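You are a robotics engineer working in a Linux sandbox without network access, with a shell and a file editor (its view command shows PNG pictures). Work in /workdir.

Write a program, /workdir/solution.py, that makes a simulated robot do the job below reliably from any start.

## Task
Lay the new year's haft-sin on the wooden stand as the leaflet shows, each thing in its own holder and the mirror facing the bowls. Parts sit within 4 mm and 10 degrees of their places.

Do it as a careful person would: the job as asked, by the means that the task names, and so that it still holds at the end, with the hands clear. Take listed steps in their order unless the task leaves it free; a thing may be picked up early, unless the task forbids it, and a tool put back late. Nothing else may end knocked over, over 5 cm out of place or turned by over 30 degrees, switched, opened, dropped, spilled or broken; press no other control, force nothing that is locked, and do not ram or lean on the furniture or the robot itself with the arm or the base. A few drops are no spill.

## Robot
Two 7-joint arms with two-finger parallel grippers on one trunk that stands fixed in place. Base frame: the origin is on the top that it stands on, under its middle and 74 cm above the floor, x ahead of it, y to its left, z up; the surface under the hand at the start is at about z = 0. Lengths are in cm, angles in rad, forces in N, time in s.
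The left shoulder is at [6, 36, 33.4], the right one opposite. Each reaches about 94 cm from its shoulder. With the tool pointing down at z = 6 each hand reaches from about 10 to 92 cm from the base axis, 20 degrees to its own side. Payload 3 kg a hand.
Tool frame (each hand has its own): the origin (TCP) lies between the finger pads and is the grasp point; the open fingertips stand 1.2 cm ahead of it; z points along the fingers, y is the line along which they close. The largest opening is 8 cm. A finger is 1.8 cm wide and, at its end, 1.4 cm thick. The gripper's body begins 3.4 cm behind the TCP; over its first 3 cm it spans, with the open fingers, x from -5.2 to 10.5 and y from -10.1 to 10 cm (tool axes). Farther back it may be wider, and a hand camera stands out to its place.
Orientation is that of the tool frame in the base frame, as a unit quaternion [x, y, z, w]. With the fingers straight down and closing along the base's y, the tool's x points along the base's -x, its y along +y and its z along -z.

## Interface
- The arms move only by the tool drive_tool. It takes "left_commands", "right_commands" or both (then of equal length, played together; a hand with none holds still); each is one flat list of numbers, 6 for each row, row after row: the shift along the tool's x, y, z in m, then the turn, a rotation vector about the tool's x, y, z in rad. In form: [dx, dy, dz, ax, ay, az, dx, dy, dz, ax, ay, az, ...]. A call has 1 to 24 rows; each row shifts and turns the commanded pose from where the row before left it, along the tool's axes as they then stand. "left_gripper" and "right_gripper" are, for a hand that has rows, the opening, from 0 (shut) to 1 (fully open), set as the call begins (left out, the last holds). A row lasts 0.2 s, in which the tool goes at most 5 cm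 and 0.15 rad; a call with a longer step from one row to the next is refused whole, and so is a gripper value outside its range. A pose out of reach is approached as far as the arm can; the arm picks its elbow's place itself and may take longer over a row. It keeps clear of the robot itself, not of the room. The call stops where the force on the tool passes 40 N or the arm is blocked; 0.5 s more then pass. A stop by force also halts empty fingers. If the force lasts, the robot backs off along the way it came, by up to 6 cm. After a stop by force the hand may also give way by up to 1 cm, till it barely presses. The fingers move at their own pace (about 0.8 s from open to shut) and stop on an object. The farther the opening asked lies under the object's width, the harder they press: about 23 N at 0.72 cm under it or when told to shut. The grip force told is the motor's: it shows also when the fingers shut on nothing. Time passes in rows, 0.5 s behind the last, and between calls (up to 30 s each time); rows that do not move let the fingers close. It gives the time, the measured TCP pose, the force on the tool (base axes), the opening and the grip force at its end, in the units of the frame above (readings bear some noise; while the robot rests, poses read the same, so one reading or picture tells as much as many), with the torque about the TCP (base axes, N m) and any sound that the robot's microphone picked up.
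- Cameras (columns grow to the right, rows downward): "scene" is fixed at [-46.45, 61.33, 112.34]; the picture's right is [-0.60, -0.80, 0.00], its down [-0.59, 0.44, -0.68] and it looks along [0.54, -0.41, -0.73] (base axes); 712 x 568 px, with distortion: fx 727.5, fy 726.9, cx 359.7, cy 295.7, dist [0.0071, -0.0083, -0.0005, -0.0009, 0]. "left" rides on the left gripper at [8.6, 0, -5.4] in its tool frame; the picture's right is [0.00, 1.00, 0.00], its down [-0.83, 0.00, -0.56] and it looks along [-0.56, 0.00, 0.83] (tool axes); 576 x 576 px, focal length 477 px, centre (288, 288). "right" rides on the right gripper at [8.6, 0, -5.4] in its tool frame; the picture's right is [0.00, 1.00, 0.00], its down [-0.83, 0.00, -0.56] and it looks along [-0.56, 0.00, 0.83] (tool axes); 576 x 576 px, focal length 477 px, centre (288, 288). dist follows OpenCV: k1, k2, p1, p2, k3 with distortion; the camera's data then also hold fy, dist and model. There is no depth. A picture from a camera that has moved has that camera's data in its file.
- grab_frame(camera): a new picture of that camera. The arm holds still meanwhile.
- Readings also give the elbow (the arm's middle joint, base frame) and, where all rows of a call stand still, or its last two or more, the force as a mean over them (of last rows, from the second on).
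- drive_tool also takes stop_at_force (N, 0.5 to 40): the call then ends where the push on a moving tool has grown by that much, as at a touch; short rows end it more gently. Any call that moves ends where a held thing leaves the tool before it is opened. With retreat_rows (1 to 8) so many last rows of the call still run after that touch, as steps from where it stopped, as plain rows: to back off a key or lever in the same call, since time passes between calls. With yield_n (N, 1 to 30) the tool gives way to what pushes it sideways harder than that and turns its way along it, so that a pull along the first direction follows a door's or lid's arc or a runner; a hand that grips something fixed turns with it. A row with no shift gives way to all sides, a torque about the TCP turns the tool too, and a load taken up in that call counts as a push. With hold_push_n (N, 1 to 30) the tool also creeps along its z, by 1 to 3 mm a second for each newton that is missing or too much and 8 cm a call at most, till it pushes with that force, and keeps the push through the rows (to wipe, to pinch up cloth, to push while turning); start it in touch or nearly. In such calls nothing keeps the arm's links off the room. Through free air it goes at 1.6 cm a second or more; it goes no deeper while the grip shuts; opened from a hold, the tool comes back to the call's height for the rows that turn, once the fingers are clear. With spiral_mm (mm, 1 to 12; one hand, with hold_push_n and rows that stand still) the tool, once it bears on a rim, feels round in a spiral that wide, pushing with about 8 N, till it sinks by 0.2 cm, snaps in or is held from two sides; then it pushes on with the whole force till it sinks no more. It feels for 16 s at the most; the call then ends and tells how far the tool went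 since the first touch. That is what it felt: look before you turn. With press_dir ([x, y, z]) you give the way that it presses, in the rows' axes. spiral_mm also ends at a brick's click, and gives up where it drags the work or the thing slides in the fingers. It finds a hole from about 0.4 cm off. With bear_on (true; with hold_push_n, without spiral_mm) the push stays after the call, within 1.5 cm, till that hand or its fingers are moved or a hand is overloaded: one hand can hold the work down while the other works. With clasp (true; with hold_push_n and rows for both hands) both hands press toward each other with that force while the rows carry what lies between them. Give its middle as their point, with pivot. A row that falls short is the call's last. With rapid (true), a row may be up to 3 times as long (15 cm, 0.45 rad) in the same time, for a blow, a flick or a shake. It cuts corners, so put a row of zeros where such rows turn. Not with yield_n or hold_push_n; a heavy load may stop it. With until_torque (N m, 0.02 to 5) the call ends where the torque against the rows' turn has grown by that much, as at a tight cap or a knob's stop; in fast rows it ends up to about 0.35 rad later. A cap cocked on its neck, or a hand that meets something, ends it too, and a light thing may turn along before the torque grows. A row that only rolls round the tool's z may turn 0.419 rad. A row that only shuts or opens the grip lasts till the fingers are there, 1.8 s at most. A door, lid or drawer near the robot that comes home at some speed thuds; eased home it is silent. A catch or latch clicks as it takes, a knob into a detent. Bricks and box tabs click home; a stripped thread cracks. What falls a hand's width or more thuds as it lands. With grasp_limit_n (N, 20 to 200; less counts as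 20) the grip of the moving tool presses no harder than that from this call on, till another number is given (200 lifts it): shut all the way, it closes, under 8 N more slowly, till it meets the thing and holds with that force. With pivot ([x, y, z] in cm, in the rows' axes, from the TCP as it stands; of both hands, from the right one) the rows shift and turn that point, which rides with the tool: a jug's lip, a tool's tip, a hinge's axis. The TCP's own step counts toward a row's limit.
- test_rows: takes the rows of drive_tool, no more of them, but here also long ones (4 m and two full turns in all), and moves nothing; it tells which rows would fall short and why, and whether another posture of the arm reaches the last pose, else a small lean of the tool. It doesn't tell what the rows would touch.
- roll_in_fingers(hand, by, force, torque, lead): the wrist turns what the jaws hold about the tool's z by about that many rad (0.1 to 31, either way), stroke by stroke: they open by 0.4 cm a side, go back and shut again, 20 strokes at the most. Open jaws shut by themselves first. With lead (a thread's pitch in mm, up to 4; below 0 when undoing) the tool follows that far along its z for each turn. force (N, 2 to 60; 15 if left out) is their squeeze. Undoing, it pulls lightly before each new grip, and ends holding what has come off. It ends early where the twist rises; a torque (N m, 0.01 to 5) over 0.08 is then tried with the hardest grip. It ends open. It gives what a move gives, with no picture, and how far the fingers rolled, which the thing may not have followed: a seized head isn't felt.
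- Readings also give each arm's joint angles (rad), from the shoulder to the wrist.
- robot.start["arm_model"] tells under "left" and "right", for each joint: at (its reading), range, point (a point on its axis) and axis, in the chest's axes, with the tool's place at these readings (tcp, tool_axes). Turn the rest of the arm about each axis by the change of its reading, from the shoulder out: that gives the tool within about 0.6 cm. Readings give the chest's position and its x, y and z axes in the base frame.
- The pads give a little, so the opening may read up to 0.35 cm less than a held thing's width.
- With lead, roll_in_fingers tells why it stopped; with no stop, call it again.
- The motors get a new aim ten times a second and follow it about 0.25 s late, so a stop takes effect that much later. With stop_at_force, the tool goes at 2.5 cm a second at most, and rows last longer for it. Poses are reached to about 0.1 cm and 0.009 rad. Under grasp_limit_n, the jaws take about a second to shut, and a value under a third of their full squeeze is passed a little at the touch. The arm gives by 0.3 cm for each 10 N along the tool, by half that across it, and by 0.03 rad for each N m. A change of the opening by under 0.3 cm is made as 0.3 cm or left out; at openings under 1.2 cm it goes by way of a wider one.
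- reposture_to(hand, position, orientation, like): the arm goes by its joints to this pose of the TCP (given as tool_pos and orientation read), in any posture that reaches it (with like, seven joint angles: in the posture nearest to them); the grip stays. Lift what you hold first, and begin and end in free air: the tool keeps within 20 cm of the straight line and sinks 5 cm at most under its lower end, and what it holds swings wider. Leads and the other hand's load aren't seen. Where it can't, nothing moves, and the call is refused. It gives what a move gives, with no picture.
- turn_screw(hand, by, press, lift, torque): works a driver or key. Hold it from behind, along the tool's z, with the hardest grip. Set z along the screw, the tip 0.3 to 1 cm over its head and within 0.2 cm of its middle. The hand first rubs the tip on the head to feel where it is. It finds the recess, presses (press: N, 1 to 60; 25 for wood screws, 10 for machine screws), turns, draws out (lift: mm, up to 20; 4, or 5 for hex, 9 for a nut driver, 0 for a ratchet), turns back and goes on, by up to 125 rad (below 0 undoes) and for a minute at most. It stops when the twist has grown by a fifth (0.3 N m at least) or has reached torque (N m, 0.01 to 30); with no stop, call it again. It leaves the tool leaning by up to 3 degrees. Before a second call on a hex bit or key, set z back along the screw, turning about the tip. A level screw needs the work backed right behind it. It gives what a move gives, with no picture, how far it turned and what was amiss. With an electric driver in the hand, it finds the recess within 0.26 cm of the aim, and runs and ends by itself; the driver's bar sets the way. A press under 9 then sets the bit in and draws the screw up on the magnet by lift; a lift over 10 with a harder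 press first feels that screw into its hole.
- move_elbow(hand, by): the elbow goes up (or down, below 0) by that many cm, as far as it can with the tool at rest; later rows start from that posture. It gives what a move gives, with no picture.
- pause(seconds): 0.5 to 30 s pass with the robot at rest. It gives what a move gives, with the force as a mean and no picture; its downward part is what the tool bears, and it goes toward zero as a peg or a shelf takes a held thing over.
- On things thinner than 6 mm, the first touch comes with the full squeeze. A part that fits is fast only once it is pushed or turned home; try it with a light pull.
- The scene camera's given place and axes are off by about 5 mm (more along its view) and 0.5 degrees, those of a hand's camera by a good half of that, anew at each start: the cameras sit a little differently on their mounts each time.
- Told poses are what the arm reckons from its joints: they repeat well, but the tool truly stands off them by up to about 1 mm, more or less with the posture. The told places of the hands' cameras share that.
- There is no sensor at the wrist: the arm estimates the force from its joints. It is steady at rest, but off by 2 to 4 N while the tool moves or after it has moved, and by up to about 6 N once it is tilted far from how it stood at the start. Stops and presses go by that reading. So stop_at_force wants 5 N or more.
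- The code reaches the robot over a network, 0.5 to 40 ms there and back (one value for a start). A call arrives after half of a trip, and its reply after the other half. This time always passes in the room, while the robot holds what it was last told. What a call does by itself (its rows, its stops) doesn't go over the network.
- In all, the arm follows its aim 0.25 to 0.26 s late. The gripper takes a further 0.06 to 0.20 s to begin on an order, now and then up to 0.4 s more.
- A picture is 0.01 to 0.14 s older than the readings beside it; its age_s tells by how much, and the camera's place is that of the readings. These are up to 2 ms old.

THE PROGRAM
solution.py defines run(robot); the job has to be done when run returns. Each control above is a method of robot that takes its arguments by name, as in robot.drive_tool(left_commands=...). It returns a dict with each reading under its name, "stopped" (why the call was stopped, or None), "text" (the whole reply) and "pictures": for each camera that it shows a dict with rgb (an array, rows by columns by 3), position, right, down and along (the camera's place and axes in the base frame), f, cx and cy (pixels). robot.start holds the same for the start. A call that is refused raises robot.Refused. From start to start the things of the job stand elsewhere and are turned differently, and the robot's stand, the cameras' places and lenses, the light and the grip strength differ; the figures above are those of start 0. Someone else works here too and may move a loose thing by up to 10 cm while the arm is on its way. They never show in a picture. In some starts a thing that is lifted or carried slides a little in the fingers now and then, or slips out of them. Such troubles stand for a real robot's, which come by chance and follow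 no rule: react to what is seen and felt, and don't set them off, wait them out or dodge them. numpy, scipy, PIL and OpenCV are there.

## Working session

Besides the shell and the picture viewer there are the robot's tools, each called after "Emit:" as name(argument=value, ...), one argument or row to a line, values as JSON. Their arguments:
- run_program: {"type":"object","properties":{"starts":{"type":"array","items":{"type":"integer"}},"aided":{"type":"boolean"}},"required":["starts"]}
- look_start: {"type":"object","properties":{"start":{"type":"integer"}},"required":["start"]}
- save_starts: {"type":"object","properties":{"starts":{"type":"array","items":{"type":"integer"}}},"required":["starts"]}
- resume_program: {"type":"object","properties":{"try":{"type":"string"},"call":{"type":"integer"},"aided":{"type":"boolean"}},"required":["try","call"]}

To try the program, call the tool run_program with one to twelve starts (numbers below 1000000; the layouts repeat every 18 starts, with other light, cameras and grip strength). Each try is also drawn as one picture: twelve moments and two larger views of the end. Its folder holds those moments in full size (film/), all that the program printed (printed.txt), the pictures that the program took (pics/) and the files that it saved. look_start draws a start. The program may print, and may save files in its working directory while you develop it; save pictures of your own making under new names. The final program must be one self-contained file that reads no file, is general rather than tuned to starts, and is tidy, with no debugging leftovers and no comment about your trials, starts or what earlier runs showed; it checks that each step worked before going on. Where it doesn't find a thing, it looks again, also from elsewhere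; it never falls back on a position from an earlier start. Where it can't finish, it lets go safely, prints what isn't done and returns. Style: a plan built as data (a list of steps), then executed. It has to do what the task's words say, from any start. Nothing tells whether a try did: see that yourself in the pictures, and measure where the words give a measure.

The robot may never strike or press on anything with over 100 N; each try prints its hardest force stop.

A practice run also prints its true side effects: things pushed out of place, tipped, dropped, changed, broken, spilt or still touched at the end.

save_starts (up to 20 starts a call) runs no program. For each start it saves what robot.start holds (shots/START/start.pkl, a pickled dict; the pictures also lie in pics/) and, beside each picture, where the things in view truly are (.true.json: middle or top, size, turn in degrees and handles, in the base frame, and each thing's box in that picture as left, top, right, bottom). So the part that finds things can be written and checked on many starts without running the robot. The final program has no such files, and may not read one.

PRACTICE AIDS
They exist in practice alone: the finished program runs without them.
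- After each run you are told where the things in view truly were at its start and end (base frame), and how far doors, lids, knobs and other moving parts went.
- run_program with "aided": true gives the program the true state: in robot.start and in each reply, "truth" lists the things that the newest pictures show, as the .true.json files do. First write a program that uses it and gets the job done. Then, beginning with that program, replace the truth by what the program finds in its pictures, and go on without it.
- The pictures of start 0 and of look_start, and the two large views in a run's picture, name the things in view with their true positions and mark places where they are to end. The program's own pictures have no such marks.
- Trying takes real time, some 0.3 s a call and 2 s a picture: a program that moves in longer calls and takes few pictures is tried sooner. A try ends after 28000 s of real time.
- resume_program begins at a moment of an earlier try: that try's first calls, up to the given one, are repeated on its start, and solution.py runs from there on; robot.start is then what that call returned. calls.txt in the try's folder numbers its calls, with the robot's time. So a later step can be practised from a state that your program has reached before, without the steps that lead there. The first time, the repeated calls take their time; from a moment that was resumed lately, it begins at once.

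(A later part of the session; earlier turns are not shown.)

```bash
cd /workdir/dev && cat p1_shapes.py p2_arm.py
```

```text
"""Lay the haft-sin on its wooden stand, step by step as the leaflet shows.

The hand cameras find everything and are calibrated on the stand's rings. For each thing a
planner picks the arm and the slant of the hand that keep clear of the rest. The thing is
measured again before the grasp, in the fingers over its holder, and after it is let go.

Lengths are in cm and angles in rad; poses are 4 x 4 matrices in the base frame.
"""
from collections import Counter
from dataclasses import dataclass, replace
from itertools import islice, product

import cv2
import numpy as np
from scipy.spatial.transform import Rotation

# ------------------------------------------------------------------------------ the plan

PLAN = [
    {"step": 2, "thing": "mirror", "holder": "slot"},
    {"step": 3, "thing": "candle", "holder": "left socket"},
    {"step": 3, "thing": "candle", "holder": "right socket"},
    {"step": 4, "thing": "wheatgrass", "holder": "back middle ring"},
    {"step": 5, "thing": "apple", "holder": "back right ring"},
    {"step": 5, "thing": "garlic", "holder": "back left ring"},
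    {"step": 6, "thing": "yellow egg", "holder": "right cup"},
    {"step": 6, "thing": "blue egg", "holder": "left cup"},
    {"step": 7, "thing": "samanu", "holder": "second front ring"},
    {"step": 7, "thing": "sumac", "holder": "first front ring"},
    {"step": 8, "thing": "vinegar", "holder": "fifth front ring"},
    {"step": 8, "thing": "oleaster", "holder": "fourth front ring"},
    {"step": 8, "thing": "coins", "holder": "third front ring"},
]

# ------------------------------------------------------------------------------ geometry

UP = np.array([0.0, 0.0, 1.0])
DEG = np.pi / 180


def pose(place=(0, 0, 0), turn=(0, 0, 0)):
    """The pose with this origin, turned by a rotation vector."""
    out = np.eye(4)
    out[:3, :3] = cv2.Rodrigues(np.array(turn, float))[0]
    out[:3, 3] = place
    return out


def moved(frame, points):
    """Points of one frame, or of a stack of frames, in the frame above."""
    return points @ np.swapaxes(frame[..., :3, :3], -1, -2) + frame[..., None, :3, 3]


def shifted(frame, by):
    out = frame.copy()
    out[..., :3, 3] += by
    return out


def heading(frame):
    return np.arctan2(frame[1, 0], frame[0, 0])


def tilt(frame):
    return np.arccos(np.clip(frame[2, 2], -1, 1))


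def azimuth(frame):
    """The way that a frame is tilted."""
    return np.arctan2(frame[1, 2], frame[0, 2])


def lies(frame):
    return tilt(frame) > 12 * DEG


def unit(vectors):
    return vectors / np.linalg.norm(vectors, axis=-1, keepdims=True)


def wrapped(angle):
    return (angle + np.pi) % (2 * np.pi) - np.pi


def turn_between(a, b):
    """The rotation vector, in the axes of pose a, that takes it to pose b."""
    return Rotation.from_matrix(a[:3, :3].T @ b[:3, :3]).as_rotvec()


def turn_onto(a, b):
    """The least rotation vector that takes direction a to direction b."""
    axis = np.cross(a, b)
    return axis * np.arctan2(np.linalg.norm(axis), a @ b) / max(np.linalg.norm(axis), 1e-9)


def tool_pose(stance):
    """Tool poses with level jaws for stances (x, y, z, yaw, lean).

    At no lean the fingers point down; a lean over zero lowers the camera's side.
    """
    stance = np.asarray(stance, float)
    cy, sy = np.cos(stance[..., 3]), np.sin(stance[..., 3])
    cl, sl = np.cos(stance[..., 4]), np.sin(stance[..., 4])
    out = np.zeros(stance.shape[:-1] + (4, 4))
    out[..., :3, 0] = np.stack([-cl * cy, -cl * sy, -sl], -1)
    out[..., :3, 1] = np.stack([-sy, cy, 0 * cy], -1)
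    out[..., :3, 2] = np.stack([sl * cy, sl * sy, -cl], -1)
    out[..., :3, 3] = stance[..., :3]
    out[..., 3, 3] = 1
    return out


def grid(xs, ys, zs):
    return np.stack(np.meshgrid(xs, ys, zs, indexing="ij"), -1).reshape(-1, 3).astype(float)


def circle(radius, z, centre=(0, 0), count=48):
    angle = np.linspace(0, 2 * np.pi, count, endpoint=False)
    return np.c_[centre[0] + radius * np.cos(angle), centre[1] + radius * np.sin(angle),
                 np.full(count, z)]


def lathe(profile, count=48):
    """Points on a turned shape, from its (radius, height) profile."""
    return np.vstack([circle(radius, z, count=count) for radius, z in profile])


def surface(profile, count=14):
    """Points on a turned shape and the normals there; its profile runs from the foot out and up."""
    along = unit(np.gradient(np.array(profile, float), axis=0))
    return lathe(profile, count), lathe(along[:, ::-1] * (1, -1), count)


def directions(count):
    """Unit vectors, spread evenly."""
    z, angle = np.linspace(0.999, -0.999, count), 2.4 * np.arange(count)
    return np.c_[np.sqrt(1 - z * z) * np.cos(angle), np.sqrt(1 - z * z) * np.sin(angle), z]


@dataclass
class Solid:
    """A box or a cylinder about its z axis, given by half sizes, grown by a rounding."""
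    frame: np.ndarray
    half: tuple
    round: bool = False
    grown: float = 0.0

    @property
    def span(self):
        """The half sizes of the box round it."""
        return np.array((self.half[0], *self.half) if self.round else self.half)

    def at(self, frame):
        return replace(self, frame=frame @ self.frame)

    def distance(self, points):
        local = np.abs((points - self.frame[:3, 3]) @ self.frame[:3, :3])
        if self.round:
            local = np.stack([np.hypot(local[..., 0], local[..., 1]), local[..., 2]], -1)
        out = local - self.half
        outside = np.sqrt(np.square(np.maximum(out, 0)).sum(-1))
        return outside + np.minimum(out.max(-1), 0) - self.grown

    def filling(self):
        """Points about 2 cm apart that fill it."""
        points = grid(*[np.linspace(-size, size, int(size) + 2) for size in self.span])
        if self.round:
            points[:, :2] /= np.maximum(1, np.hypot(points[:, :1], points[:, 1:2]) / self.half[0])
        return moved(self.frame, points)


def box(x, y, z):
    spans = np.array([x, y, z], float)
    return Solid(pose(spans.mean(1)), tuple(np.ptp(spans, axis=1) / 2))


def post(radius, z, centre=(0, 0)):
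    return Solid(pose((*centre, np.mean(z))), (radius, (z[1] - z[0]) / 2), round=True)


def ball(centre, radius):
    return Solid(pose(centre), (0, 0, 0), grown=radius)


def clearance(points, solids, radii=0.0, enough=6.0):
    """The least distance from the solids for each set of points (..., n, 3)."""
    least = np.full(points.shape[:-2], enough)
    low, high = points.reshape(-1, 3).min(0, initial=1e3), points.reshape(-1, 3).max(0, initial=-1e3)
    middle, reach = (low + high) / 2, np.linalg.norm(high - low) / 2 + np.max(radii) + enough
    for solid in solids:
        if solid.distance(middle) < reach:
            least = np.minimum(least, (solid.distance(points) - radii).min(-1))
    return least


# ------------------------------------------------------------------------------ the things

@dataclass
class Holder:
    """A holder in the stand's frame: x towards the mirror's edge, y to the left."""
    x: float
    y: float
    top: float
    outer: float = 1.96
    inner: float = 1.68


STAND_TOP = 1.8
HOLDERS = {
    "slot": Holder(8.0, 0.0, 3.6, outer=0, inner=0),
    "left socket": Holder(7.6, 11.5, 4.2, 1.36, 1.0),
    "right socket": Holder(7.6, -11.5, 4.2, 1.36, 1.0),
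    "left cup": Holder(1.8, 16.5, 3.2, 2.36, 1.92),
    "back left ring": Holder(1.3, 8.5, 2.6),
    "back middle ring": Holder(1.0, 0.0, 2.6),
    "back right ring": Holder(1.3, -8.5, 2.8, 2.96, 2.53),
    "right cup": Holder(1.8, -16.5, 3.2, 2.36, 1.92),
    "first front ring": Holder(-5.7, 16.0, 2.6),
    "second front ring": Holder(-6.4, 8.0, 2.6),
    "third front ring": Holder(-6.8, 0.0, 2.6),
    "fourth front ring": Holder(-6.4, -8.0, 2.6),
    "fifth front ring": Holder(-5.7, -16.0, 2.6),
}


def holder_outlines(holder):
    if holder.outer:
        return [circle(r, holder.top, (holder.x, holder.y)) for r in (holder.outer, holder.inner)]
    return [grid([holder.x - a, holder.x + a], [-b, b], [holder.top])
            for a, b in ((1.15, 3.83), (0.45, 3.03))]


def board_edge(inset, z):
    corners = circle(3.1 - inset, z, count=32)
    return corners + np.copysign((7.09, 17.39, 0), corners)


def holder_solid(holder):
    if holder.outer:
        return post(holder.outer, (0, holder.top), (holder.x, holder.y))
    return box((holder.x - 1.2, holder.x + 1.2), (-3.9, 3.9), (0, holder.top))


COLOURS = {                        # hue and its leeway (degrees), saturation, brightness (logs)
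    "wine": (-16, 10, (0.45, 0.98), (-2.0, -0.2)),
    "red": (-3, 7, (0.7, 1.5), (-2.0, 0.0)),
    "scarlet": (22, 15, (0.45, 1.1), (-1.6, 0.2)),
    "rust": (37, 16, (0.42, 1.2), (-2.2, 0.0)),
    "brown": (20, 30, (0.1, 0.5), (-2.4, -0.5)),
    "plum": (0, 22, (0.1, 0.35), (-2.0, -0.5)),
    "wood": (45, 18, (0.17, 0.62), (-1.9, 0.2)),
    "brass": (66, 16, (0.45, 1.1), (-1.8, 0.6)),
    "gold": (80, 13, (0.55, 1.6), (-1.6, 0.6)),
    "straw": (88, 14, (0.17, 0.52), (-0.7, 0.6)),
    "green": (123, 17, (0.4, 1.2), (-2.6, -0.4)),
    "dark": (0, 180, (0.0, 1.5), (-3.5, -0.55)),
    "ivory": (0, 180, (0.0, 0.14), (-0.45, 1.0)),
    "turquoise": (186, 9, (0.4, 1.6), (-2.2, 0.2)),
    "blue": (-117, 14, (0.3, 1.1), (-1.6, 0.2)),
    "pale": (0, 180, (0.0, 0.14), (-0.75, 1.0)),
}


@dataclass
class Kind:
    """What is known of a kind of thing, in its own frame with the origin under its foot."""
    outlines: list                 # convex point sets whose outlines show as edges
    solids: list                   # what the hand has to keep clear of
    marks: dict                    # for each colour, points that show it
    skin: dict = None              # for each colour, points and normals all over it
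    rough: tuple = (0.0, 1.0)      # how much the brightness may change from mark to mark
    vivid: float = 2.2             # how much more a change of hue counts as an edge than a shadow
    crisp: float = 0.7             # the share of its outline that a good picture shows as an edge
    heap: list = ()                # convex point sets that hide some of the outlines
    tenon: list = ()               # an outline that shows only while it is lifted or lies
    bands: list = ()               # edges round it: radius, height and the normal's slope in degrees
    grip: float = 0.0              # height at which the jaws take it; 0 if it isn't to be moved
    grips: tuple = ()              # the same, to choose from, once it has fallen
    width: float = 0.0             # its width there
    short: float = 0.0             # how far the TCP stays behind that point
    slide: tuple = (0.3, 0.05, 0.2, 0, 0, 0)     # how far it may come to sit off in the jaws
    leeway: float = 0.15           # how far it may be off and still go into its holder
    leans: tuple = (0, -12, -24, -36, -48, -60, 24, 36)     # leans of the hand worth trying, in degrees
    round: bool = True             # whether it is the same from all sides
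    watched: bool = False          # whether it takes the other hand's camera to see how it is held
    count: int = 1
    floor: float = 0.0             # the height of its top, if other things may stand on it

    def __post_init__(self):
        self.hull = np.vstack([*self.outlines, *self.heap, *self.tenon])
        self.middle = self.hull[:, 2].max() / 2 * UP
        self.stout = self.width > 4
        self.squat = self.stout and self.middle[2] < 3


FOOT = [(1.46, 0.0), (1.46, 0.9)]
BOWL = [(1.7, 1.0), (2.33, 1.5), (2.7, 2.1), (2.78, 2.8), (2.8, 3.55)]
EGG = [(0.2, 0.0), (0.62, 0.08), (1.18, 0.35), (1.63, 0.77), (1.93, 1.27), (2.1, 1.84), (2.15, 2.4),
       (2.11, 2.96), (1.98, 3.54), (1.76, 4.16), (1.47, 4.65), (1.06, 5.06), (0.57, 5.32), (0.2, 5.42)]
EGG_BANDS = [(1.88, 1.15, -25), (1.97, 1.37, -22), (1.86, 3.88, 22), (1.75, 4.15, 28)]
APPLE = [(0.92, 0.03), (1.45, 0.3), (1.92, 0.68), (2.33, 1.25), (2.61, 1.9), (2.77, 2.6), (2.81, 3.3),
         (2.6, 4.05), (2.15, 4.72), (1.6, 5.02), (1.1, 5.14)]
CANDLE = [(0.82, 0.08), (0.885, 0.15), (0.885, 8.56), (0.27, 11.15)]
MIRROR = np.array([(x * face, y * side, z) for face in (1, -1) for side in (1, -1) for x, y, z in (
    (0.33, 5.14, 2.34), (0.33, 5.14, 11.31), (0.33, 3.99, 13.56), (0.33, 0.0, 16.6),
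    (0.38, 5.08, 2.4), (0.38, 5.08, 11.29), (0.38, 3.95, 13.52), (0.38, 0.0, 16.53))])
MIRROR_FRAME = np.array([(0, side * y, z) for side in (1, -1) for y, z in (
    (4.9, 4), (4.9, 6), (4.9, 8), (4.9, 10), (4.6, 12), (3.7, 13.3), (2.4, 14.3), (1.2, 15.2))])
LEAFLET_FACE = pose(turn=(0, 28 * DEG, 0))


def disc(radius, z):
    return np.vstack([circle(radius * part, z, count=count)
                      for part, count in ((0.3, 6), (0.65, 12), (1.0, 18))])


def printed(ys, zs):
    return moved(LEAFLET_FACE, grid([0], ys, zs))


def bowl(marks, heap, **more):
    glaze = surface([(0.7, 0), (1.35, 0), (1.5, 0.4), *BOWL[1:-1], (2.8, 3.25)])
    filling = surface([heap[0], np.mean(heap, 0), heap[-1], (heap[-1][0] / 2, heap[-1][1])])
    usual = {"grip": 3.4, "grips": (2.9, 2.3), "width": 5.6, "slide": (0.3, 0.1, 0.2, 0.02, 0.06, 0)}
    return Kind([lathe(BOWL)], [post(2.8, (0, 3.6)), post(heap[0][0], (0, heap[-1][1]))], marks,
                {"turquoise": glaze, next(iter(marks)): filling}, heap=[lathe(heap, 12)], tenon=[lathe(FOOT)],
                bands=[(2.8, 3.54, 90), (2.6, 3.56, 90), (*FOOT[0], -90)], **{**usual, **more})


def egg(colour, **more):
    return Kind([lathe(EGG)], [post(2.15, (0, 4.3)), post(1.5, (0, 5.5))], {colour: disc(1.0, 4.5)},
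                {colour: surface(EGG)}, bands=EGG_BANDS, grip=2.6, grips=(2.4,), short=0.45,
                width=4.3, slide=(0.3, 0.05, 0.2, 0.03, 0.06, 0), **more)


KINDS = {
    "sumac": bowl({"wine": disc(2.0, 3.7)}, [(1.9, 3.7), (0.5, 4.5)]),
    "samanu": bowl({"brown": disc(2.0, 3.5)}, [(1.9, 3.5), (0.5, 3.9)]),
    "coins": bowl({"gold": disc(2.0, 3.7)}, [(1.9, 3.6), (1.0, 4.1)], rough=(0.09, 1)),
    "oleaster": bowl({"rust": disc(2.0, 3.8)}, [(2.0, 3.9), (1.0, 4.7)], rough=(0.17, 1)),
    "vinegar": bowl({"straw": disc(2.0, 3.1)}, [(1.5, 3.1), (1.5, 3.2)], rough=(0, 0.1)),
    "garlic": bowl({"ivory": disc(1.5, 4.2), "dark": circle(2.35, 3.5, count=24)},
                   [(1.9, 3.9), (0.3, 5.7)]),
    "wheatgrass": bowl({"green": disc(1.9, 8.0)}, [(2.1, 4.2), (2.4, 8.8)],
                       crisp=0.5, grip=3.2, short=0.5, leans=(-62, -58), watched=True),
    "yellow egg": egg("gold", rough=(0, 0.17)),
    "blue egg": egg("blue"),
    "apple": Kind([lathe(APPLE)], [post(2.85, (0, 4.4)), post(2.0, (0, 5.2))],
                  {"scarlet": disc(2.2, 3.2)}, {"scarlet": surface(APPLE)}, rough=(0, 0.17), grip=2.8, grips=(2.9,), width=5.6),
    "candle": Kind([lathe(CANDLE, 24)], [post(0.9, (0, 9.5)), post(0.5, (0, 11))],
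                   {"red": lathe([(0.5, z) for z in (4, 6, 8, 10)], 6)},
                   {"red": surface([(0.885, z) for z in np.linspace(0.2, 8.5, 8)] + [(0.6, 9.7), (0.3, 11)])},
                   grip=8.0, grips=(7.5, 6, 4.5, 3, 1.5), width=1.8, slide=(0.1, 0.05, 0.15, 0.02, 0.05, 0), leeway=0.1, count=2),
< truncated lines 354-401 >
...   holder: str = None             # the holder that it has been put in

    @property
    def kind(self):
        return KINDS[self.name]

    @property
    def place(self):
        return self.frame[:3, 3]

    @property
    def middle(self):
        return self.place + self.frame[:3, :3] @ self.kind.middle

    def solids(self):
        return [solid.at(self.frame) for solid in self.kind.solids]


class Trouble(Exception):
    """A step did not go as it should; it is worth another attempt."""


class DeadEnd(Exception):
    """The job can't be finished."""



# ------------------------------------------------------------------------------ the arms

CAMERA_AT = np.array([8.6, 0.0, -5.45])
CAMERA_ALONG = np.array([-0.562, 0.0, 0.827])
HAND_BODY = np.vstack([
    grid([-1.9, 1.9], np.linspace(-10, 10, 15), [-3.5, -5.7, -8, -10.2]),
    grid([0], np.linspace(-10.1, 10.1, 15), [-3.4]), grid([0], [-10.1, 10.1], [-5.7, -8, -10.2]),
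    grid([-5.2, -2.8], [-1.6, 0, 1.6], [-4.4, -6.3, -8.2]),
    *[grid([x], [-1.4, 1.4], [z]) for x, z in ((7.6, -6.3), (9.8, -4.8), (11.3, -7.1), (9.1, -8.6))],
    grid([4, 6], [0], [-7.6]), circle(4.4, -11, count=10), circle(4.4, -14.5, count=10),
    grid([-3, 3], [-9, -6, 6, 9], [-11, -14.5])])
HAND_HULL = np.vstack([grid([-1.9, 1.9], np.linspace(-10, 10, 5), [-3.5, -10.2]),
                       grid([-5.2, 11.3], [-1.6, 1.6], [-4.6, -8.4]), grid([0], [-5.4, 5.4], [1.2]),
                       grid([-3, 3], [-9, 9], [-14.5])])
LINK_RADII = np.array([6.5, 6.5, 6.2, 6.2, 6.2, 6.0, 6.0, 6.2, 6.0, 5.2, 3.5, 6.0, 5.5, 4.6, 5.0, 5.0])
FOREARM = slice(7, None)           # the balls of LINK_RADII that could meet the arm's own foot
JOINT_MARGIN = 0.06
ARM_MARGIN = 1.6                   # by which the robot keeps its arms apart
PARKED = np.array([-1.5, 0, 0, 1.9, 0, 1.4, -0.75])    # joints of an idle arm, swung out to its side
RAISED = np.array([-0.45, 0, 2.0, 0, 1.6])             # middle joints that hold the hand high
OPEN = 8.0
OPEN_PAD = np.array([(-0.875, 0.02, -0.6), (-0.875, 0.02, 0.9), (0.875, 0.02, 0.9), (0.875, 0.96, 0.9),
                     (0.875, 0.96, -0.49), (-0.875, 0.86, -0.6)]) + (0, OPEN / 2, 0)
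OPEN_PADS = Kind([OPEN_PAD, OPEN_PAD * (1, -1, 1)], [], {}, vivid=1.0)


def finger_points(gap):
    """Points round both fingers in the tool's frame at this opening."""
    cuts = [grid([-half, half], gap / 2 + np.array([inner, outer]), [z])
            for z, half, inner, outer in ((1.2, 0.9, 0, 1.35), (0.2, 0.9, 0, 1.5), (-0.8, 0.9, 0, 1.7),
                                          (-2.0, 1.05, 0.6, 2.5), (-3.2, 1.05, 0.6, 2.65))]
    one = np.vstack(cuts)
    return np.vstack([one, one * (1, -1, 1)])


def hand_points(gap):
    return np.vstack([HAND_BODY, finger_points(gap)])


class Chain:
    """Kinematics of one arm, for many postures at once."""

    def __init__(self, start, side):
        model = start["arm_model"][side]
        axes, origin = np.array(start["chest axes"]).T, np.array(start["chest position"])
        self.zero, self.limits = np.array(model["at"]), np.array(model["range"])
        self.points = np.array(model["point"]) @ axes.T + origin
        self.axes = np.array(model["axis"]) @ axes.T
        self.axes /= np.linalg.norm(self.axes, axis=1, keepdims=True)
        self.cross = np.array([np.cross(np.eye(3), axis) for axis in self.axes])
        self.tool = pose(axes @ model["tcp"] + origin,
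                         Rotation.from_matrix(axes @ np.array(model["tool_axes"]).T).as_rotvec())
        self.shoulder = self.points[0]
        foot = self.shoulder[:2]
        self.foot = [post(7.5, (0, 14), foot), post(6.2, (0, self.shoulder[2]), foot),
                     box(foot[0] + np.array([-16, 2]), foot[1] + np.array([-9.5, 9.5]), (0, 9))]

    def forward(self, q):
        """The tool's poses, and each joint's point and axis."""
        frame = np.tile(np.eye(4), (len(q), 1, 1))
        points, axes = np.empty((2, len(q), 7, 3))
        for i, (point, axis, cross) in enumerate(zip(self.points, self.axes, self.cross)):
            points[:, i] = frame[:, :3, :3] @ point + frame[:, :3, 3]
            axes[:, i] = frame[:, :3, :3] @ axis
            angle = (q[:, i] - self.zero[i])[:, None, None]
            joint = np.tile(np.eye(4), (len(q), 1, 1))
            joint[:, :3, :3] += np.sin(angle) * cross + (1 - np.cos(angle)) * (cross @ cross)
            joint[:, :3, 3] = point - joint[:, :3, :3] @ point
            frame = frame @ joint
        return frame @ self.tool, points, axes

    def balls(self, q):
        """The tool's poses and the centres of the balls (LINK_RADII) that cover the links."""
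        tool, points, axes = self.forward(q)
        shoulder, upper, elbow, wrist, last = (points[:, i] for i in (1, 2, 3, 5, 6))
        back = axes[:, 4] * np.sign((axes[:, 4] * (elbow - wrist)).sum(1, keepdims=True))
        side, ahead = -axes[:, 5] * np.sign(self.shoulder[1]), tool[:, :3, 2]
        centres = [shoulder + 7 * axes[:, 1], shoulder - 7 * axes[:, 1],
                   *[shoulder + part * (upper - shoulder) for part in (0.35, 0.55, 0.75)],
                   elbow + 5.5 * axes[:, 3], elbow - 5.5 * axes[:, 3],
                   wrist + 30 * back, wrist + 22 * back, wrist + 16 * back + 5 * side,
                   wrist + 9 * back + 9 * side, wrist + 7 * side, wrist,
                   last - 5 * ahead, last - 10.7 * ahead, last - 14.5 * ahead]
        return tool, np.stack(centres, 1)

    def strain(self, q):
        """Grows steeply as joints near their limits, and mildly as the elbow swings out."""
        share = (q - self.limits.mean(1)) / (np.ptp(self.limits, axis=1) / 2)
        return (share ** 10).sum(-1) + 0.15 * q[..., 2] ** 2

    def step(self, q, target, relax=0.0):
        """One least step of the joints towards the targets; gives it and the miss before it."""
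        tool, points, axes = self.forward(q)
        twist = Rotation.from_matrix(target[:, :3, :3] @ np.swapaxes(tool[:, :3, :3], 1, 2))
        miss = np.c_[(target[:, :3, 3] - tool[:, :3, 3]) / 40, twist.as_rotvec()]
        jacobian = np.concatenate([np.cross(axes, tool[:, None, :3, 3] - points) / 40, axes], 2)
        low, high = self.limits[:, 0] + JOINT_MARGIN, self.limits[:, 1] - JOINT_MARGIN
        share = (q - self.limits.mean(1)) / (np.ptp(self.limits, axis=1) / 2)
        wish = -relax * (3 * share ** 9 + 0.3 * q * np.eye(7)[2])
        free = np.ones_like(q)
        for _ in range(2):
            usable = jacobian * free[..., None]
            gram = np.swapaxes(usable, 1, 2) @ usable + 1e-3 * np.eye(6)
            left = miss - (wish[:, None] @ usable)[:, 0]
            change = wish * free + (usable @ np.linalg.solve(gram, left[..., None]))[..., 0]
            free = free * np.where((q + change < low) | (q + change > high), 0.05, 1)
        change /= np.maximum(1, np.abs(change).max(1, keepdims=True) / 0.5)
        return np.clip(q + change, low, high), 40 * np.linalg.norm(miss, axis=1)

    def postures(self, targets):
        """Easy postures that reach the targets: their target's index, and their joints."""
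        toward = targets[:, :2, 3] - self.shoulder[:2]
        swing = np.arctan2(toward[:, 1], toward[:, 0]) * self.axes[0, 2]
        seeds = np.array([(0, 0, 0, 2.2, roll, 1.0, twist)
                          for roll in (0, 1.5, -1.5) for twist in (-2.4, 0.8)])
        q = (seeds + swing[:, None, None] * np.eye(7)[0]).reshape(-1, 7)
        index = np.repeat(np.arange(len(targets)), len(seeds))
        for relax in [0.0] * 6 + [0.25] * 16 + [0.0] * 5:
            q, miss = self.step(q, targets[index], relax)
        kept = []
        for i in np.argsort(self.strain(q)):
            first = index[i] * len(seeds)
            twins = (k for k in kept if first <= k < first + len(seeds))
            if miss[i] < 0.1 and all(np.abs(q[i] - q[k]).max() > 0.8 for k in twins):
                kept.append(i)
        return index[kept], q[kept]

    def follow(self, q, paths):
        """The joints along paths (n, steps, 4, 4) of the tool, and whether they keep to them."""
        along, kept = [], np.ones(len(q), bool)
        for targets in np.swapaxes(paths, 0, 1):
            before = q
            for _ in range(4):
                q, miss = self.step(q, targets)
            kept &= (miss < 0.3) & (np.abs(q - before).max(1) < 1.0)
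            along.append(q)
        return np.stack(along, 1), kept

    def room(self, q, parts, solids, low=()):
        """How far the arm keeps from itself and the robot's other parts, and how far from solids.

        Only the links, not the hand, have to keep clear of what is low.
        """
        tool, centres = self.balls(q.reshape(-1, 7))
        hand = moved(tool, HAND_HULL)
        to_links = np.linalg.norm(hand[:, :, None] - centres[:, None, :5], axis=3) - LINK_RADII[:5]
        own = np.min([to_links.min((1, 2)), clearance(hand, self.foot, ARM_MARGIN),
                      clearance(centres[:, FOREARM], self.foot, LINK_RADII[FOREARM]),
                      clearance(hand, parts), clearance(centres, parts, LINK_RADII)], 0)
        world = np.minimum(clearance(hand, solids), clearance(centres, [*solids, *low], LINK_RADII))
        return own.reshape(q.shape[:-1]), world.reshape(q.shape[:-1])

    def solids(self, q):
        """The whole arm in this posture, as something for the other arm to keep clear of."""
        tool, centres = self.balls(q[None])
        hand = box((-5.5, 11.5), (-10.2, 10.2), (-15, 1.2)).at(tool[0])
        parts = self.foot + [hand] + [ball(*one) for one in zip(centres[0], LINK_RADII)]
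        return [replace(part, grown=part.grown + ARM_MARGIN) for part in parts]


class Arm:
    """One arm of the robot: its readings and its moves."""

    def __init__(self, robot, readings, side):
        self.robot, self.readings, self.side = robot, readings, side
        self.sign = 1 if side == "left" else -1
        self.chain = Chain(robot.start, side)
        self.camera_fix, self.white = np.eye(4), np.full(3, np.log(180), np.float32)
        self.camera_mount = np.linalg.inv(self.tool) @ camera_frame(robot.start["pictures"][side])
        self.stand = None          # the stand's frame as this arm reckons it

    @property
    def tool(self):
        turn = Rotation.from_quat(self.readings[self.side + "_orientation"]).as_rotvec()
        return pose(self.readings[self.side + "_tool_pos"], turn)

    @property
    def joints(self):
        return np.array(self.readings[self.side + "_joint angles"])

    @property
    def gap(self):
        return self.readings[self.side + "_finger_gap"]

    def call(self, control, **arguments):
        try:
            reply = getattr(self.robot, control)(**arguments)
        except self.robot.Refused as refusal:
            raise Trouble(f"the {self.side} arm refused a move: {refusal}") from None
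        self.readings.update(reply)
        return reply

    def rows(self, path, stride, swing):
        """Rows that take the tool through the poses, each no longer than stride and swing."""
        rows, at = [], self.tool
        for target, longest in zip(path, np.broadcast_to(stride, len(path))):
            shift, turn = target[:3, 3] - at[:3, 3], turn_between(at, target)
            count = int(max(np.linalg.norm(shift) / longest, np.linalg.norm(turn) / swing)) + 1
            for _ in range(count):
                rows.append([*(shift / count @ at[:3, :3] / 100), *(turn / count)])
                at = shifted(at @ pose(turn=turn / count), shift / count)
        return np.array(rows)

    def drive(self, path, stride=4.0, swing=0.13, gap=None, **options):
        """Move the tool through the poses; gives the reason if the robot stopped on the way."""
        rows = self.rows(path, stride, swing)
        if gap is not None:
            options[self.side + "_gripper"] = min(gap / 8, 1.0)
        for part in np.array_split(rows, -(-len(rows) // 24)):
            reply = self.call("drive_tool", **{self.side + "_commands": part.ravel().tolist()}, **options)
            if reply["stopped"]:
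                return reply["stopped"]
        return None

    def move(self, path, **options):
        """Move through free air; anything but arriving is trouble."""
        stopped = self.drive(path, **options)
        miss = np.linalg.norm(path[-1][:3, 3] - self.tool[:3, 3])
        if stopped or miss > 0.6:
            raise Trouble(f"the {self.side} hand did not arrive: {stopped or f'{miss:.1f} cm short'}")

    def can_follow(self, path):
        """Ask the robot whether its own joints would keep to the path."""
        rows = self.rows(path, stride=100, swing=2).ravel().tolist()
        try:
            return "fall short" not in self.robot.test_rows(**{self.side + "_commands": rows})["text"]
        except self.robot.Refused:
            return False

    def set_gap(self, gap):
        self.call("drive_tool", **{self.side + "_commands": [0.0] * 6,
                                   self.side + "_gripper": float(np.clip(gap / 8, 0, 1))})

    def swing(self, postures):
        """Go by the joints through the postures, in legs that are nearly straight; tells whether it did."""
        postures = np.vstack([self.joints, postures])
        tools = self.chain.forward(postures)[0]

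        def straight(first, last):
            return all(np.abs(values[first:last + 1] - np.linspace(values[first], values[last], last - first + 1)
                              ).max() < most for values, most in ((tools[:, :3, 3], 9.0), (postures, 0.1)))

        at = 0
        while at < len(postures) - 1:
            at = max(last for last in range(at + 1, len(postures)) if straight(at, last))
            turn = Rotation.from_matrix(tools[at, :3, :3]).as_quat()
            try:
                if self.call("reposture_to", hand=self.side, position=tools[at, :3, 3].tolist(),
                             orientation=turn.tolist(), like=postures[at].tolist())["stopped"]:
                    return False
            except Trouble:
                return False
        return True


def joint_ways(start, end):
    """Postures along the straight way between two, and along ways by a raised arm."""
    first, half, last = (np.r_[q[0], RAISED, q[6]] for q in (start, (start + end) / 2, end))
    return [np.vstack([np.linspace(a, b, int(np.abs(a - b).max() / 0.08) + 2)[1:]
                       for a, b in zip([start, *stops], [*stops, end])])
            for stops in ([], [half], [first], [last], [first, last])]


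def camera_frame(picture):
    out = pose(picture["position"])
    out[:3, :3] = np.array([picture["right"], picture["down"], picture["along"]]).T
    return out


def viewpoint(target, distance, yaw, lean):
    """The tool pose at which its camera looks at the target from this far."""
    tool = tool_pose([0, 0, 0, yaw, lean])
    return shifted(tool, np.array(target) - tool[:3, :3] @ (CAMERA_AT + distance * CAMERA_ALONG))
```

```bash
cd /workdir/dev && sed -n 350,404p p1_shapes.py && cat p3_sight.py
```

```text
    "candle": Kind([lathe(CANDLE, 24)], [post(0.9, (0, 9.5)), post(0.5, (0, 11))],
                   {"red": lathe([(0.5, z) for z in (4, 6, 8, 10)], 6)},
                   {"red": surface([(0.885, z) for z in np.linspace(0.2, 8.5, 8)] + [(0.6, 9.7), (0.3, 11)])},
                   grip=8.0, grips=(7.5, 6, 4.5, 3, 1.5), width=1.8, slide=(0.1, 0.05, 0.15, 0.02, 0.05, 0), leeway=0.1, count=2),
    "mirror": Kind([MIRROR],
                   [box((-0.4, 0.4), (-y, y), (0, z)) for y, z in ((5.2, 12.5), (4, 14.7), (2, 16.6))],
                   {"brass": MIRROR_FRAME + 0.8 * UP}, tenon=[grid([-0.36, 0.36], [-2.93, 2.93], [0.12, 2.34])],
                   grip=14.2, width=0.8, slide=(0.2, 0.05, 0.15, 0.015, 0.02, 0.02), leeway=0.1,
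                   round=False, watched=True, leans=(0, -12)),
    "stand": Kind([np.vstack([board_edge(0, 0.08), board_edge(0, 1.7), board_edge(0.1, STAND_TOP)]),
                   *[points for holder in HOLDERS.values() for points in holder_outlines(holder)]],
                  [box((-10.2, 10.2), (-20.5, 20.5), (0, STAND_TOP))]
                  + [holder_solid(holder) for holder in HOLDERS.values()],
                  {"wood": grid([-9, -2.5, 4.5, 9], np.linspace(-18, 18, 10), [STAND_TOP]),
                   "pale": np.vstack([grid([-12, 12], np.linspace(-18, 18, 7), [0]),
                                      grid(np.linspace(-8, 8, 5), [-22.5, 22.5], [0])])},
                  vivid=1.0, round=False, floor=STAND_TOP),
    "leaflet": Kind([printed([-21, 21], [0.6, 31]), printed([-20, 20], [10.2, 19]),
                     printed([-16.8, -3.3], [1.7, 8.6])],
                    [box((0.53 * z - 2.3, 20), (-21.5, 21.5), (0, z)) for z in range(3, 28, 3)],
                    {"wood": np.vstack([printed([-17.5, -12.5, -7.5, 3, 7, 13, 17], [12, 21]),
                                        printed([-16, -13, -10, -7, -4], [7.3]),
                                        printed([-14, -11, -8, -6, 7, 9], [2.5])]),
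                     "pale": np.vstack([printed([-18.5, -1.5, 2.5, 18], [2.5, 7.3]),
                                        printed([2, 8, 12, 18], [25.5]), printed([-9, 1, 11], [16])])},
                    vivid=1.0, round=False),
    "rack": Kind([grid([-3.5, 3.5], [-8.5, 8.5], [0, 0.8])], [box((-3.5, 3.5), (-8.5, 8.5), (0, 2.8))],
                 {"wood": grid([-2.8, -0.5, 2.8], np.linspace(-7.8, 7.8, 8), [0.8]),
                  "red": grid([-1.3], [-6.5, 6.5], [5, 7, 9]), "brass": MIRROR_FRAME + (1.8, 0, 0.8)},
                 round=False, floor=0.8),
    "egg rest": Kind([grid([-3, 3], [-7, 7], [0, 0.6])]
                     + [circle(radius, 1.9, (0, y)) for radius in (2.5, 1.95) for y in (-3.8, 3.8)],
                     [box((-3, 3), (-7, 7), (0, 0.6)), *[post(2.5, (0, 1.9), (0, y)) for y in (-3.8, 3.8)]],
                     {"wood": grid([-2.3, 2.3], np.linspace(-6.3, 6.3, 7), [0.6]),
                      "pale": np.vstack([grid([-4.5, 4.5], [-5, 0, 5], [0]),
                                         grid([-1.5, 1.5], [-8.5, 8.5], [0])])},
                     round=False, floor=0.6),
}

TABLE = box((-200, 200), (-200, 200), (-50, 0))
WALL = [box((77.5, 200), (-200, 200), (-50, 200)),      # the wall behind the table
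        box((72, 200), (-200, 200), (42, 200))]         # its window ledge
MAST = [post(2.5, (0, 130)), post(5.5, (0, 7)), box((-10, 7.6), (-3, 3), (0, 12))]


@dataclass(eq=False)
class Thing:
    name: str
    frame: np.ndarray
    quality: float = 0.0           # how well the pictures that placed it bear it out, 0 to 1
    agreed: float = 0.0            # the share of its outline that lay on edges there
    holder: str = None             # the holder that it has been put in

    @property
    def kind(self):
# ------------------------------------------------------------------------------ measuring in pictures

EDGE = 0.05                        # least step of the log brightness over a pixel that is an edge
OFFSET_STEP = 0.5                  # pixels between the samples across an outline
CELL, MAP_CORNER, MAP_CELLS = 0.5, (-15.0, -95.0), (210, 380)      # the map of the table
CHANCE = np.random.default_rng(0).uniform(-1, 1, (1500, 6)) * (np.arange(1500) > 0)[:, None]


class View:
    """One picture of a hand's camera."""

    def __init__(self, arm, picture):
        self.arm, self.told = arm, camera_frame(picture)
        self.tool = self.told @ np.linalg.inv(arm.camera_mount)
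        self.focal, self.centre = picture["f"], np.array([picture["cx"], picture["cy"]]) - 0.5
        self.screens = np.split(moved(self.tool, finger_points(arm.gap)), 2)
        rgb = picture["rgb"].astype(np.float32)
        self.log = cv2.GaussianBlur(np.log(rgb + 20), (0, 0), 0.7)
        self.glare = rgb.min(2) > 235
        tint = np.log(cv2.GaussianBlur(rgb, (0, 0), 0.8) + 8)
        table = (np.ptp(tint, axis=2) < 0.4) & (rgb.max(2) < 250) & (rgb.min(2) > 60) & (self.mask() > 0)
        if table.mean() > 0.1:
            arm.white = np.median(tint[table][::7], axis=0)
        red, green, blue = np.moveaxis(tint - arm.white, 2, 0)
        saturation, hue = cv2.cartToPolar(red - green, green - blue, angleInDegrees=True)
        self.brightness = (red + green + blue) / 3
        self.colours = {name: np.packbits((np.abs((hue - middle + 180) % 360 - 180) <= leeway)
                                          & (saturation >= dull) & (saturation <= vivid)
                                          & (self.brightness >= dark) & (self.brightness <= bright))
                        for name, (middle, leeway, (dull, vivid), (dark, bright)) in COLOURS.items()}

    @property
    def frame(self):
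        return self.told @ self.arm.camera_fix

    def colour(self, name):
        """One where the picture has this colour, else zero."""
        bits = np.unpackbits(self.colours[name], count=self.glare.size)
        return bits.reshape(self.glare.shape).astype(np.float32)

    def whole(self):
        """The mask that leaves out only the picture's border."""
        return np.pad(np.ones(np.array(self.glare.shape) - 4, np.float32), 2)

    def project(self, points, frame=None):
        frame = self.frame if frame is None else frame
        local = (points - frame[:3, 3]) @ frame[:3, :3]
        return local[..., :2] / np.maximum(local[..., 2:], 0.5) * self.focal + self.centre

    def depth(self, points):
        return (points - self.frame[:3, 3]) @ self.frame[:3, 2]

    def telling(self, colour):
        """Where the picture can tell this colour: glare looks pale, whatever lies under it."""
        return ~self.glare | (COLOURS[colour][3][1] >= 1)

    def mask(self, shapes=()):
        """One where neither a hand nor these convex shapes are in the way, else zero."""
        mask = self.whole()
        for i, shape in enumerate([*self.screens, *shapes]):
            if self.depth(shape).max() > 1:
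                hull = cv2.convexHull(self.project(shape).astype(np.int32))
                cv2.fillConvexPoly(mask, hull, 0)
                cv2.polylines(mask, [hull], True, 0, 15 if i < len(self.screens) else 3)
        return mask

    def mask_for(self, thing, things, heap=True):
        """The mask that leaves out what stands between the camera and the thing."""
        def away(other):
            return np.linalg.norm(other.place[:2] - self.frame[:2, 3]) - 0.5 * other.kind.hull[:, 2].max()
        nearer = [other for other in things if other is not thing and not other.kind.floor
                  and (thing.kind.floor or away(other) < away(thing))]
        return self.mask([moved(other.frame, other.kind.hull) for other in nearer if other.kind.grip]
                         + [moved(thing.frame, shape) for shape in thing.kind.heap if heap])

    def shows(self, thing, things=()):
        """The share of the thing that is in the picture and not behind something."""
        mask = self.mask_for(thing, things, heap=False)
        return sample(mask, self.project(moved(thing.frame, thing.kind.hull))).mean()

    def laid_flat(self, image, z):
        """The image as it falls on the cells of the table's map, at height z."""
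        lens = np.array([[self.focal, 0, self.centre[0]], [0, self.focal, self.centre[1]], [0, 0, 1]])
        cells = np.c_[(0, CELL, 0), (CELL, 0, 0), (*MAP_CORNER, z) - self.frame[:3, 3]]
        flat = cv2.warpPerspective(image, lens @ self.frame[:3, :3].T @ cells, MAP_CELLS[::-1],
                                   flags=cv2.INTER_LINEAR | cv2.WARP_INVERSE_MAP)
        return flat * float(z < self.frame[2, 3] - 2)

    def outline(self, frame, shapes, spacing=4):
        """Points of the shapes, in their own frame, along their outlines; and the normals there."""
        points, normals = [], []
        for shape in shapes:
            pixels = self.project(moved(frame, shape))
            order = cv2.convexHull(pixels.astype(np.float32), returnPoints=False)[:, 0]
            sides = pixels[np.roll(order, -1)] - pixels[order]
            lengths = np.linalg.norm(sides, axis=1)
            ends = np.cumsum(lengths)
            at = np.linspace(0, ends[-1], int(np.clip(ends[-1] / spacing, 12, 400)), endpoint=False)
            side = np.searchsorted(ends, at, "right")
            rest = ((ends[side] - at) / lengths[side])[:, None]
            points.append(shape[order][side] * rest + shape[np.roll(order, -1)][side] * (1 - rest))
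            normals.append(sides[side, ::-1] * (1, -1) / lengths[side, None])
        return np.vstack(points), np.vstack(normals)

    def facing(self, frame, points, normals):
        """How squarely a thing's surface, for one frame or a stack of them, faces the camera there."""
        eye = (self.frame[:3, 3] - frame[..., None, :3, 3]) @ frame[..., :3, :3]
        return (unit(eye - points) * normals).sum(-1)

    def contours(self, frame, kind):
        """The outlines of a kind of thing, with what the camera sees of its tenon and its bands."""
        ahead = [shape for shape in kind.outlines if self.depth(moved(frame, shape)).min() > 1]
        parts = [self.outline(frame, ahead or kind.outlines)]
        if kind.tenon and (frame[2, 3] > STAND_TOP + 2 or lies(frame)):
            points, normals = self.outline(frame, kind.tenon, spacing=2)
            apart = self.project(moved(frame, points))[:, None] - self.project(moved(frame, parts[0][0]))
            shown = (apart * parts[0][1]).sum(2).max(1) > 2
            parts.append((points[shown], normals[shown]))
        for radius, z, slope in kind.bands:
            points, normals = self.outline(frame, [circle(radius, z)])
            outward = np.cos(slope * DEG) * points * (1, 1, 0) / radius + np.sin(slope * DEG) * UP
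            shown = self.facing(frame, points, outward) > 0.2
            parts.append((points[shown], normals[shown]))
        return [np.vstack(part) for part in zip(*parts)]

    def edges(self, pixels, normals, reach, mask, vivid):
        """The strength of edges across an outline, up to reach pixels to either side."""
        offsets = np.arange(-reach - OFFSET_STEP, reach + 1.5 * OFFSET_STEP, OFFSET_STEP)
        spots = pixels[:, None] + offsets[:, None] * normals[:, None]
        along = normals[:, None, ::-1] * (1, -1)
        shades = sample(self.log, np.array([spots - along, spots, spots + along]))
        shades = vivid * shades + (vivid ** -0.5 - vivid) * shades.mean(-1, keepdims=True)
        before, after, shades = shades[0], shades[2], shades.mean(0)
        across = np.linalg.norm(shades[:, 2:] - shades[:, :-2], axis=2)
        strength = np.maximum(across - np.linalg.norm(after - before, axis=2)[:, 1:-1] / 2, 0)
        return np.where(sample(mask, spots[:, 1:-1]) > 0.99, strength, np.nan)


def sample(image, pixels):
    """The image at these places; zero outside it."""
    flat = pixels.reshape(-1, 2).astype(np.float32)
    table = np.pad(flat, ((0, -len(flat) % 1024), (0, 0))).reshape(-1, 1024, 2)
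    values = cv2.remap(image, table, None, cv2.INTER_LINEAR).reshape(-1, *image.shape[2:])
    return values[:len(flat)].reshape(pixels.shape[:-1] + image.shape[2:])


def nearest_edges(strength, reach):
    """For each row of strengths the offset of the edge that it most likely means, or nan."""
    offsets = np.linspace(-reach, reach, strength.shape[1])[1:-1]
    low, mid, high = strength[:, :-2], strength[:, 1:-1], strength[:, 2:]
    worth = np.where((mid >= low) & (mid > high) & (mid > EDGE), mid, 0)
    best = np.argmax(worth * np.exp(-(offsets / reach) ** 2), 1)
    low, mid, high, worth = (part[np.arange(len(best)), best] for part in (low, mid, high, worth))
    fine = OFFSET_STEP / 2 * (low - high) / np.minimum(low - 2 * mid + high, -1e-6)
    return np.where(worth > 0, offsets[best] + fine, np.nan)


@dataclass
class Fit:
    frame: np.ndarray
    agreed: float                  # share of the outline in view that lies on an edge
    seen: float                    # share of the outline that is in view


def nudged(frame, pivot, change):
    """The frame shifted and turned about a pivot pose, in that pose's axes."""
    return pivot @ pose(change[:3], change[3:6]) @ np.linalg.inv(pivot) @ frame


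def fit_outline(views, masks, kind, frame, spread, pivot=None, camera_spread=None):
    """Move a frame till the outlines of this kind of thing lie on the edges in the views.

    spread tells how far it may be off along and about the axes of the pivot; with
    camera_spread the place of the views' camera on its hand is corrected too.
    """
    pivot = frame if pivot is None else pivot
    arm, first_fix = views[0].arm, views[0].arm.camera_fix
    scale = np.r_[spread, np.zeros(6) if camera_spread is None else camera_spread]
    loose = np.flatnonzero(scale)

    def placed(values):
        change = np.zeros(12)
        change[loose] = values * scale[loose]
        return nudged(frame, pivot, change), pose(change[6:9], change[9:])

    def linearised(values, reach):
        """Edge strengths across all outlines, and how each value shifts the outlines."""
        steps = np.vstack([0 * values, 0.01 * np.eye(len(values))])
        frames, fixes = zip(*[placed(values + step) for step in steps])
        parts = [(view, mask, kind, frames) for view, mask in zip(views, masks)]
        if camera_spread is not None:
            parts += [(view, view.whole(), OPEN_PADS, [view.tool] * len(steps)) for view in views]
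        strengths, slopes = [], []
        for view, mask, shown, places in parts:
            points, normals = view.contours(places[0], shown)
            pixels = np.array([view.project(moved(at, points), view.frame @ fix)
                               for at, fix in zip(places, fixes)])
            strengths.append(view.edges(pixels[0], normals, reach, mask, shown.vivid))
            slopes.append(((pixels[1:] - pixels[0]) * normals).sum(2).T / 0.01)
        return np.vstack(strengths), np.vstack(slopes)

    values = np.zeros(len(loose))
    for width in (1.5, 0.5, 0.2) if camera_spread is None else ():
        slopes = linearised(values, 1)[1]
        reach = int(np.clip(width * np.percentile(np.abs(slopes).sum(1), 80), 2, 60))
        strength = np.minimum(np.nan_to_num(linearised(values, reach)[0], nan=EDGE / 2), 3 * EDGE)
        strength = cv2.GaussianBlur(strength, (0, 1), 0.5 + reach / 12)
        every = -(-len(slopes) // 300)
        trials = width * CHANCE[:, :len(values)]
        columns = np.rint((trials @ slopes[::every].T + reach) / OFFSET_STEP).astype(int)
        worth = strength[np.arange(0, len(slopes), every), np.clip(columns, 0, strength.shape[1] - 1)]
        values = values + trials[np.argmax(worth.mean(1) * (1 - 0.02 * np.square(values + trials).sum(1)))]
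    for reach in (2, 2, 2) if camera_spread is None else (10, 8, 6, 4, 3, 2, 2, 2):
        strength, slopes = linearised(values, reach)
        offsets = nearest_edges(strength, reach)
        found = ~np.isnan(offsets)
        step = np.zeros(len(values))
        for _ in range(4):
            weight = 0.5 / (1 + np.square((offsets[found] - slopes[found] @ step) / (reach / 4)))
            weighted = slopes[found].T * weight
            step = np.linalg.solve(weighted @ slopes[found] + np.eye(len(values)),
                                   weighted @ offsets[found] - values)
        values = values + step
    frame, fix = placed(values)
    arm.camera_fix = first_fix @ fix
    in_view = ~np.isnan(strength).any(1)
    on_edge = np.abs(offsets - slopes @ step)[in_view] < 1.0
    return Fit(frame, on_edge.sum() / max(in_view.sum(), 20), in_view.mean())


def calibrate(views, stand):
    """Set the camera of these views right by the open pads and the stand; gives the stand's fit."""
    shifts = []
    for view in views:
        pads = fit_outline([view], [view.whole()], OPEN_PADS, view.tool, (0.35, 0.35, 0.35, 0, 0, 0))
        shifts.append((view.tool[:3, 3] - pads.frame[:3, 3]) @ view.frame[:3, :3])
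    views[0].arm.camera_fix = views[0].arm.camera_fix @ pose(np.median(shifts, 0))
    masks, spread = [view.mask() for view in views], (1, 1, 0, 0, 0, 2 * DEG)
    rough = fit_outline(views, masks, stand.kind, stand.frame, spread)
    return fit_outline(views, masks, stand.kind, rough.frame, spread,
                       camera_spread=(0.3, 0.3, 0.3, 0.01, 0.01, 0.01))
```

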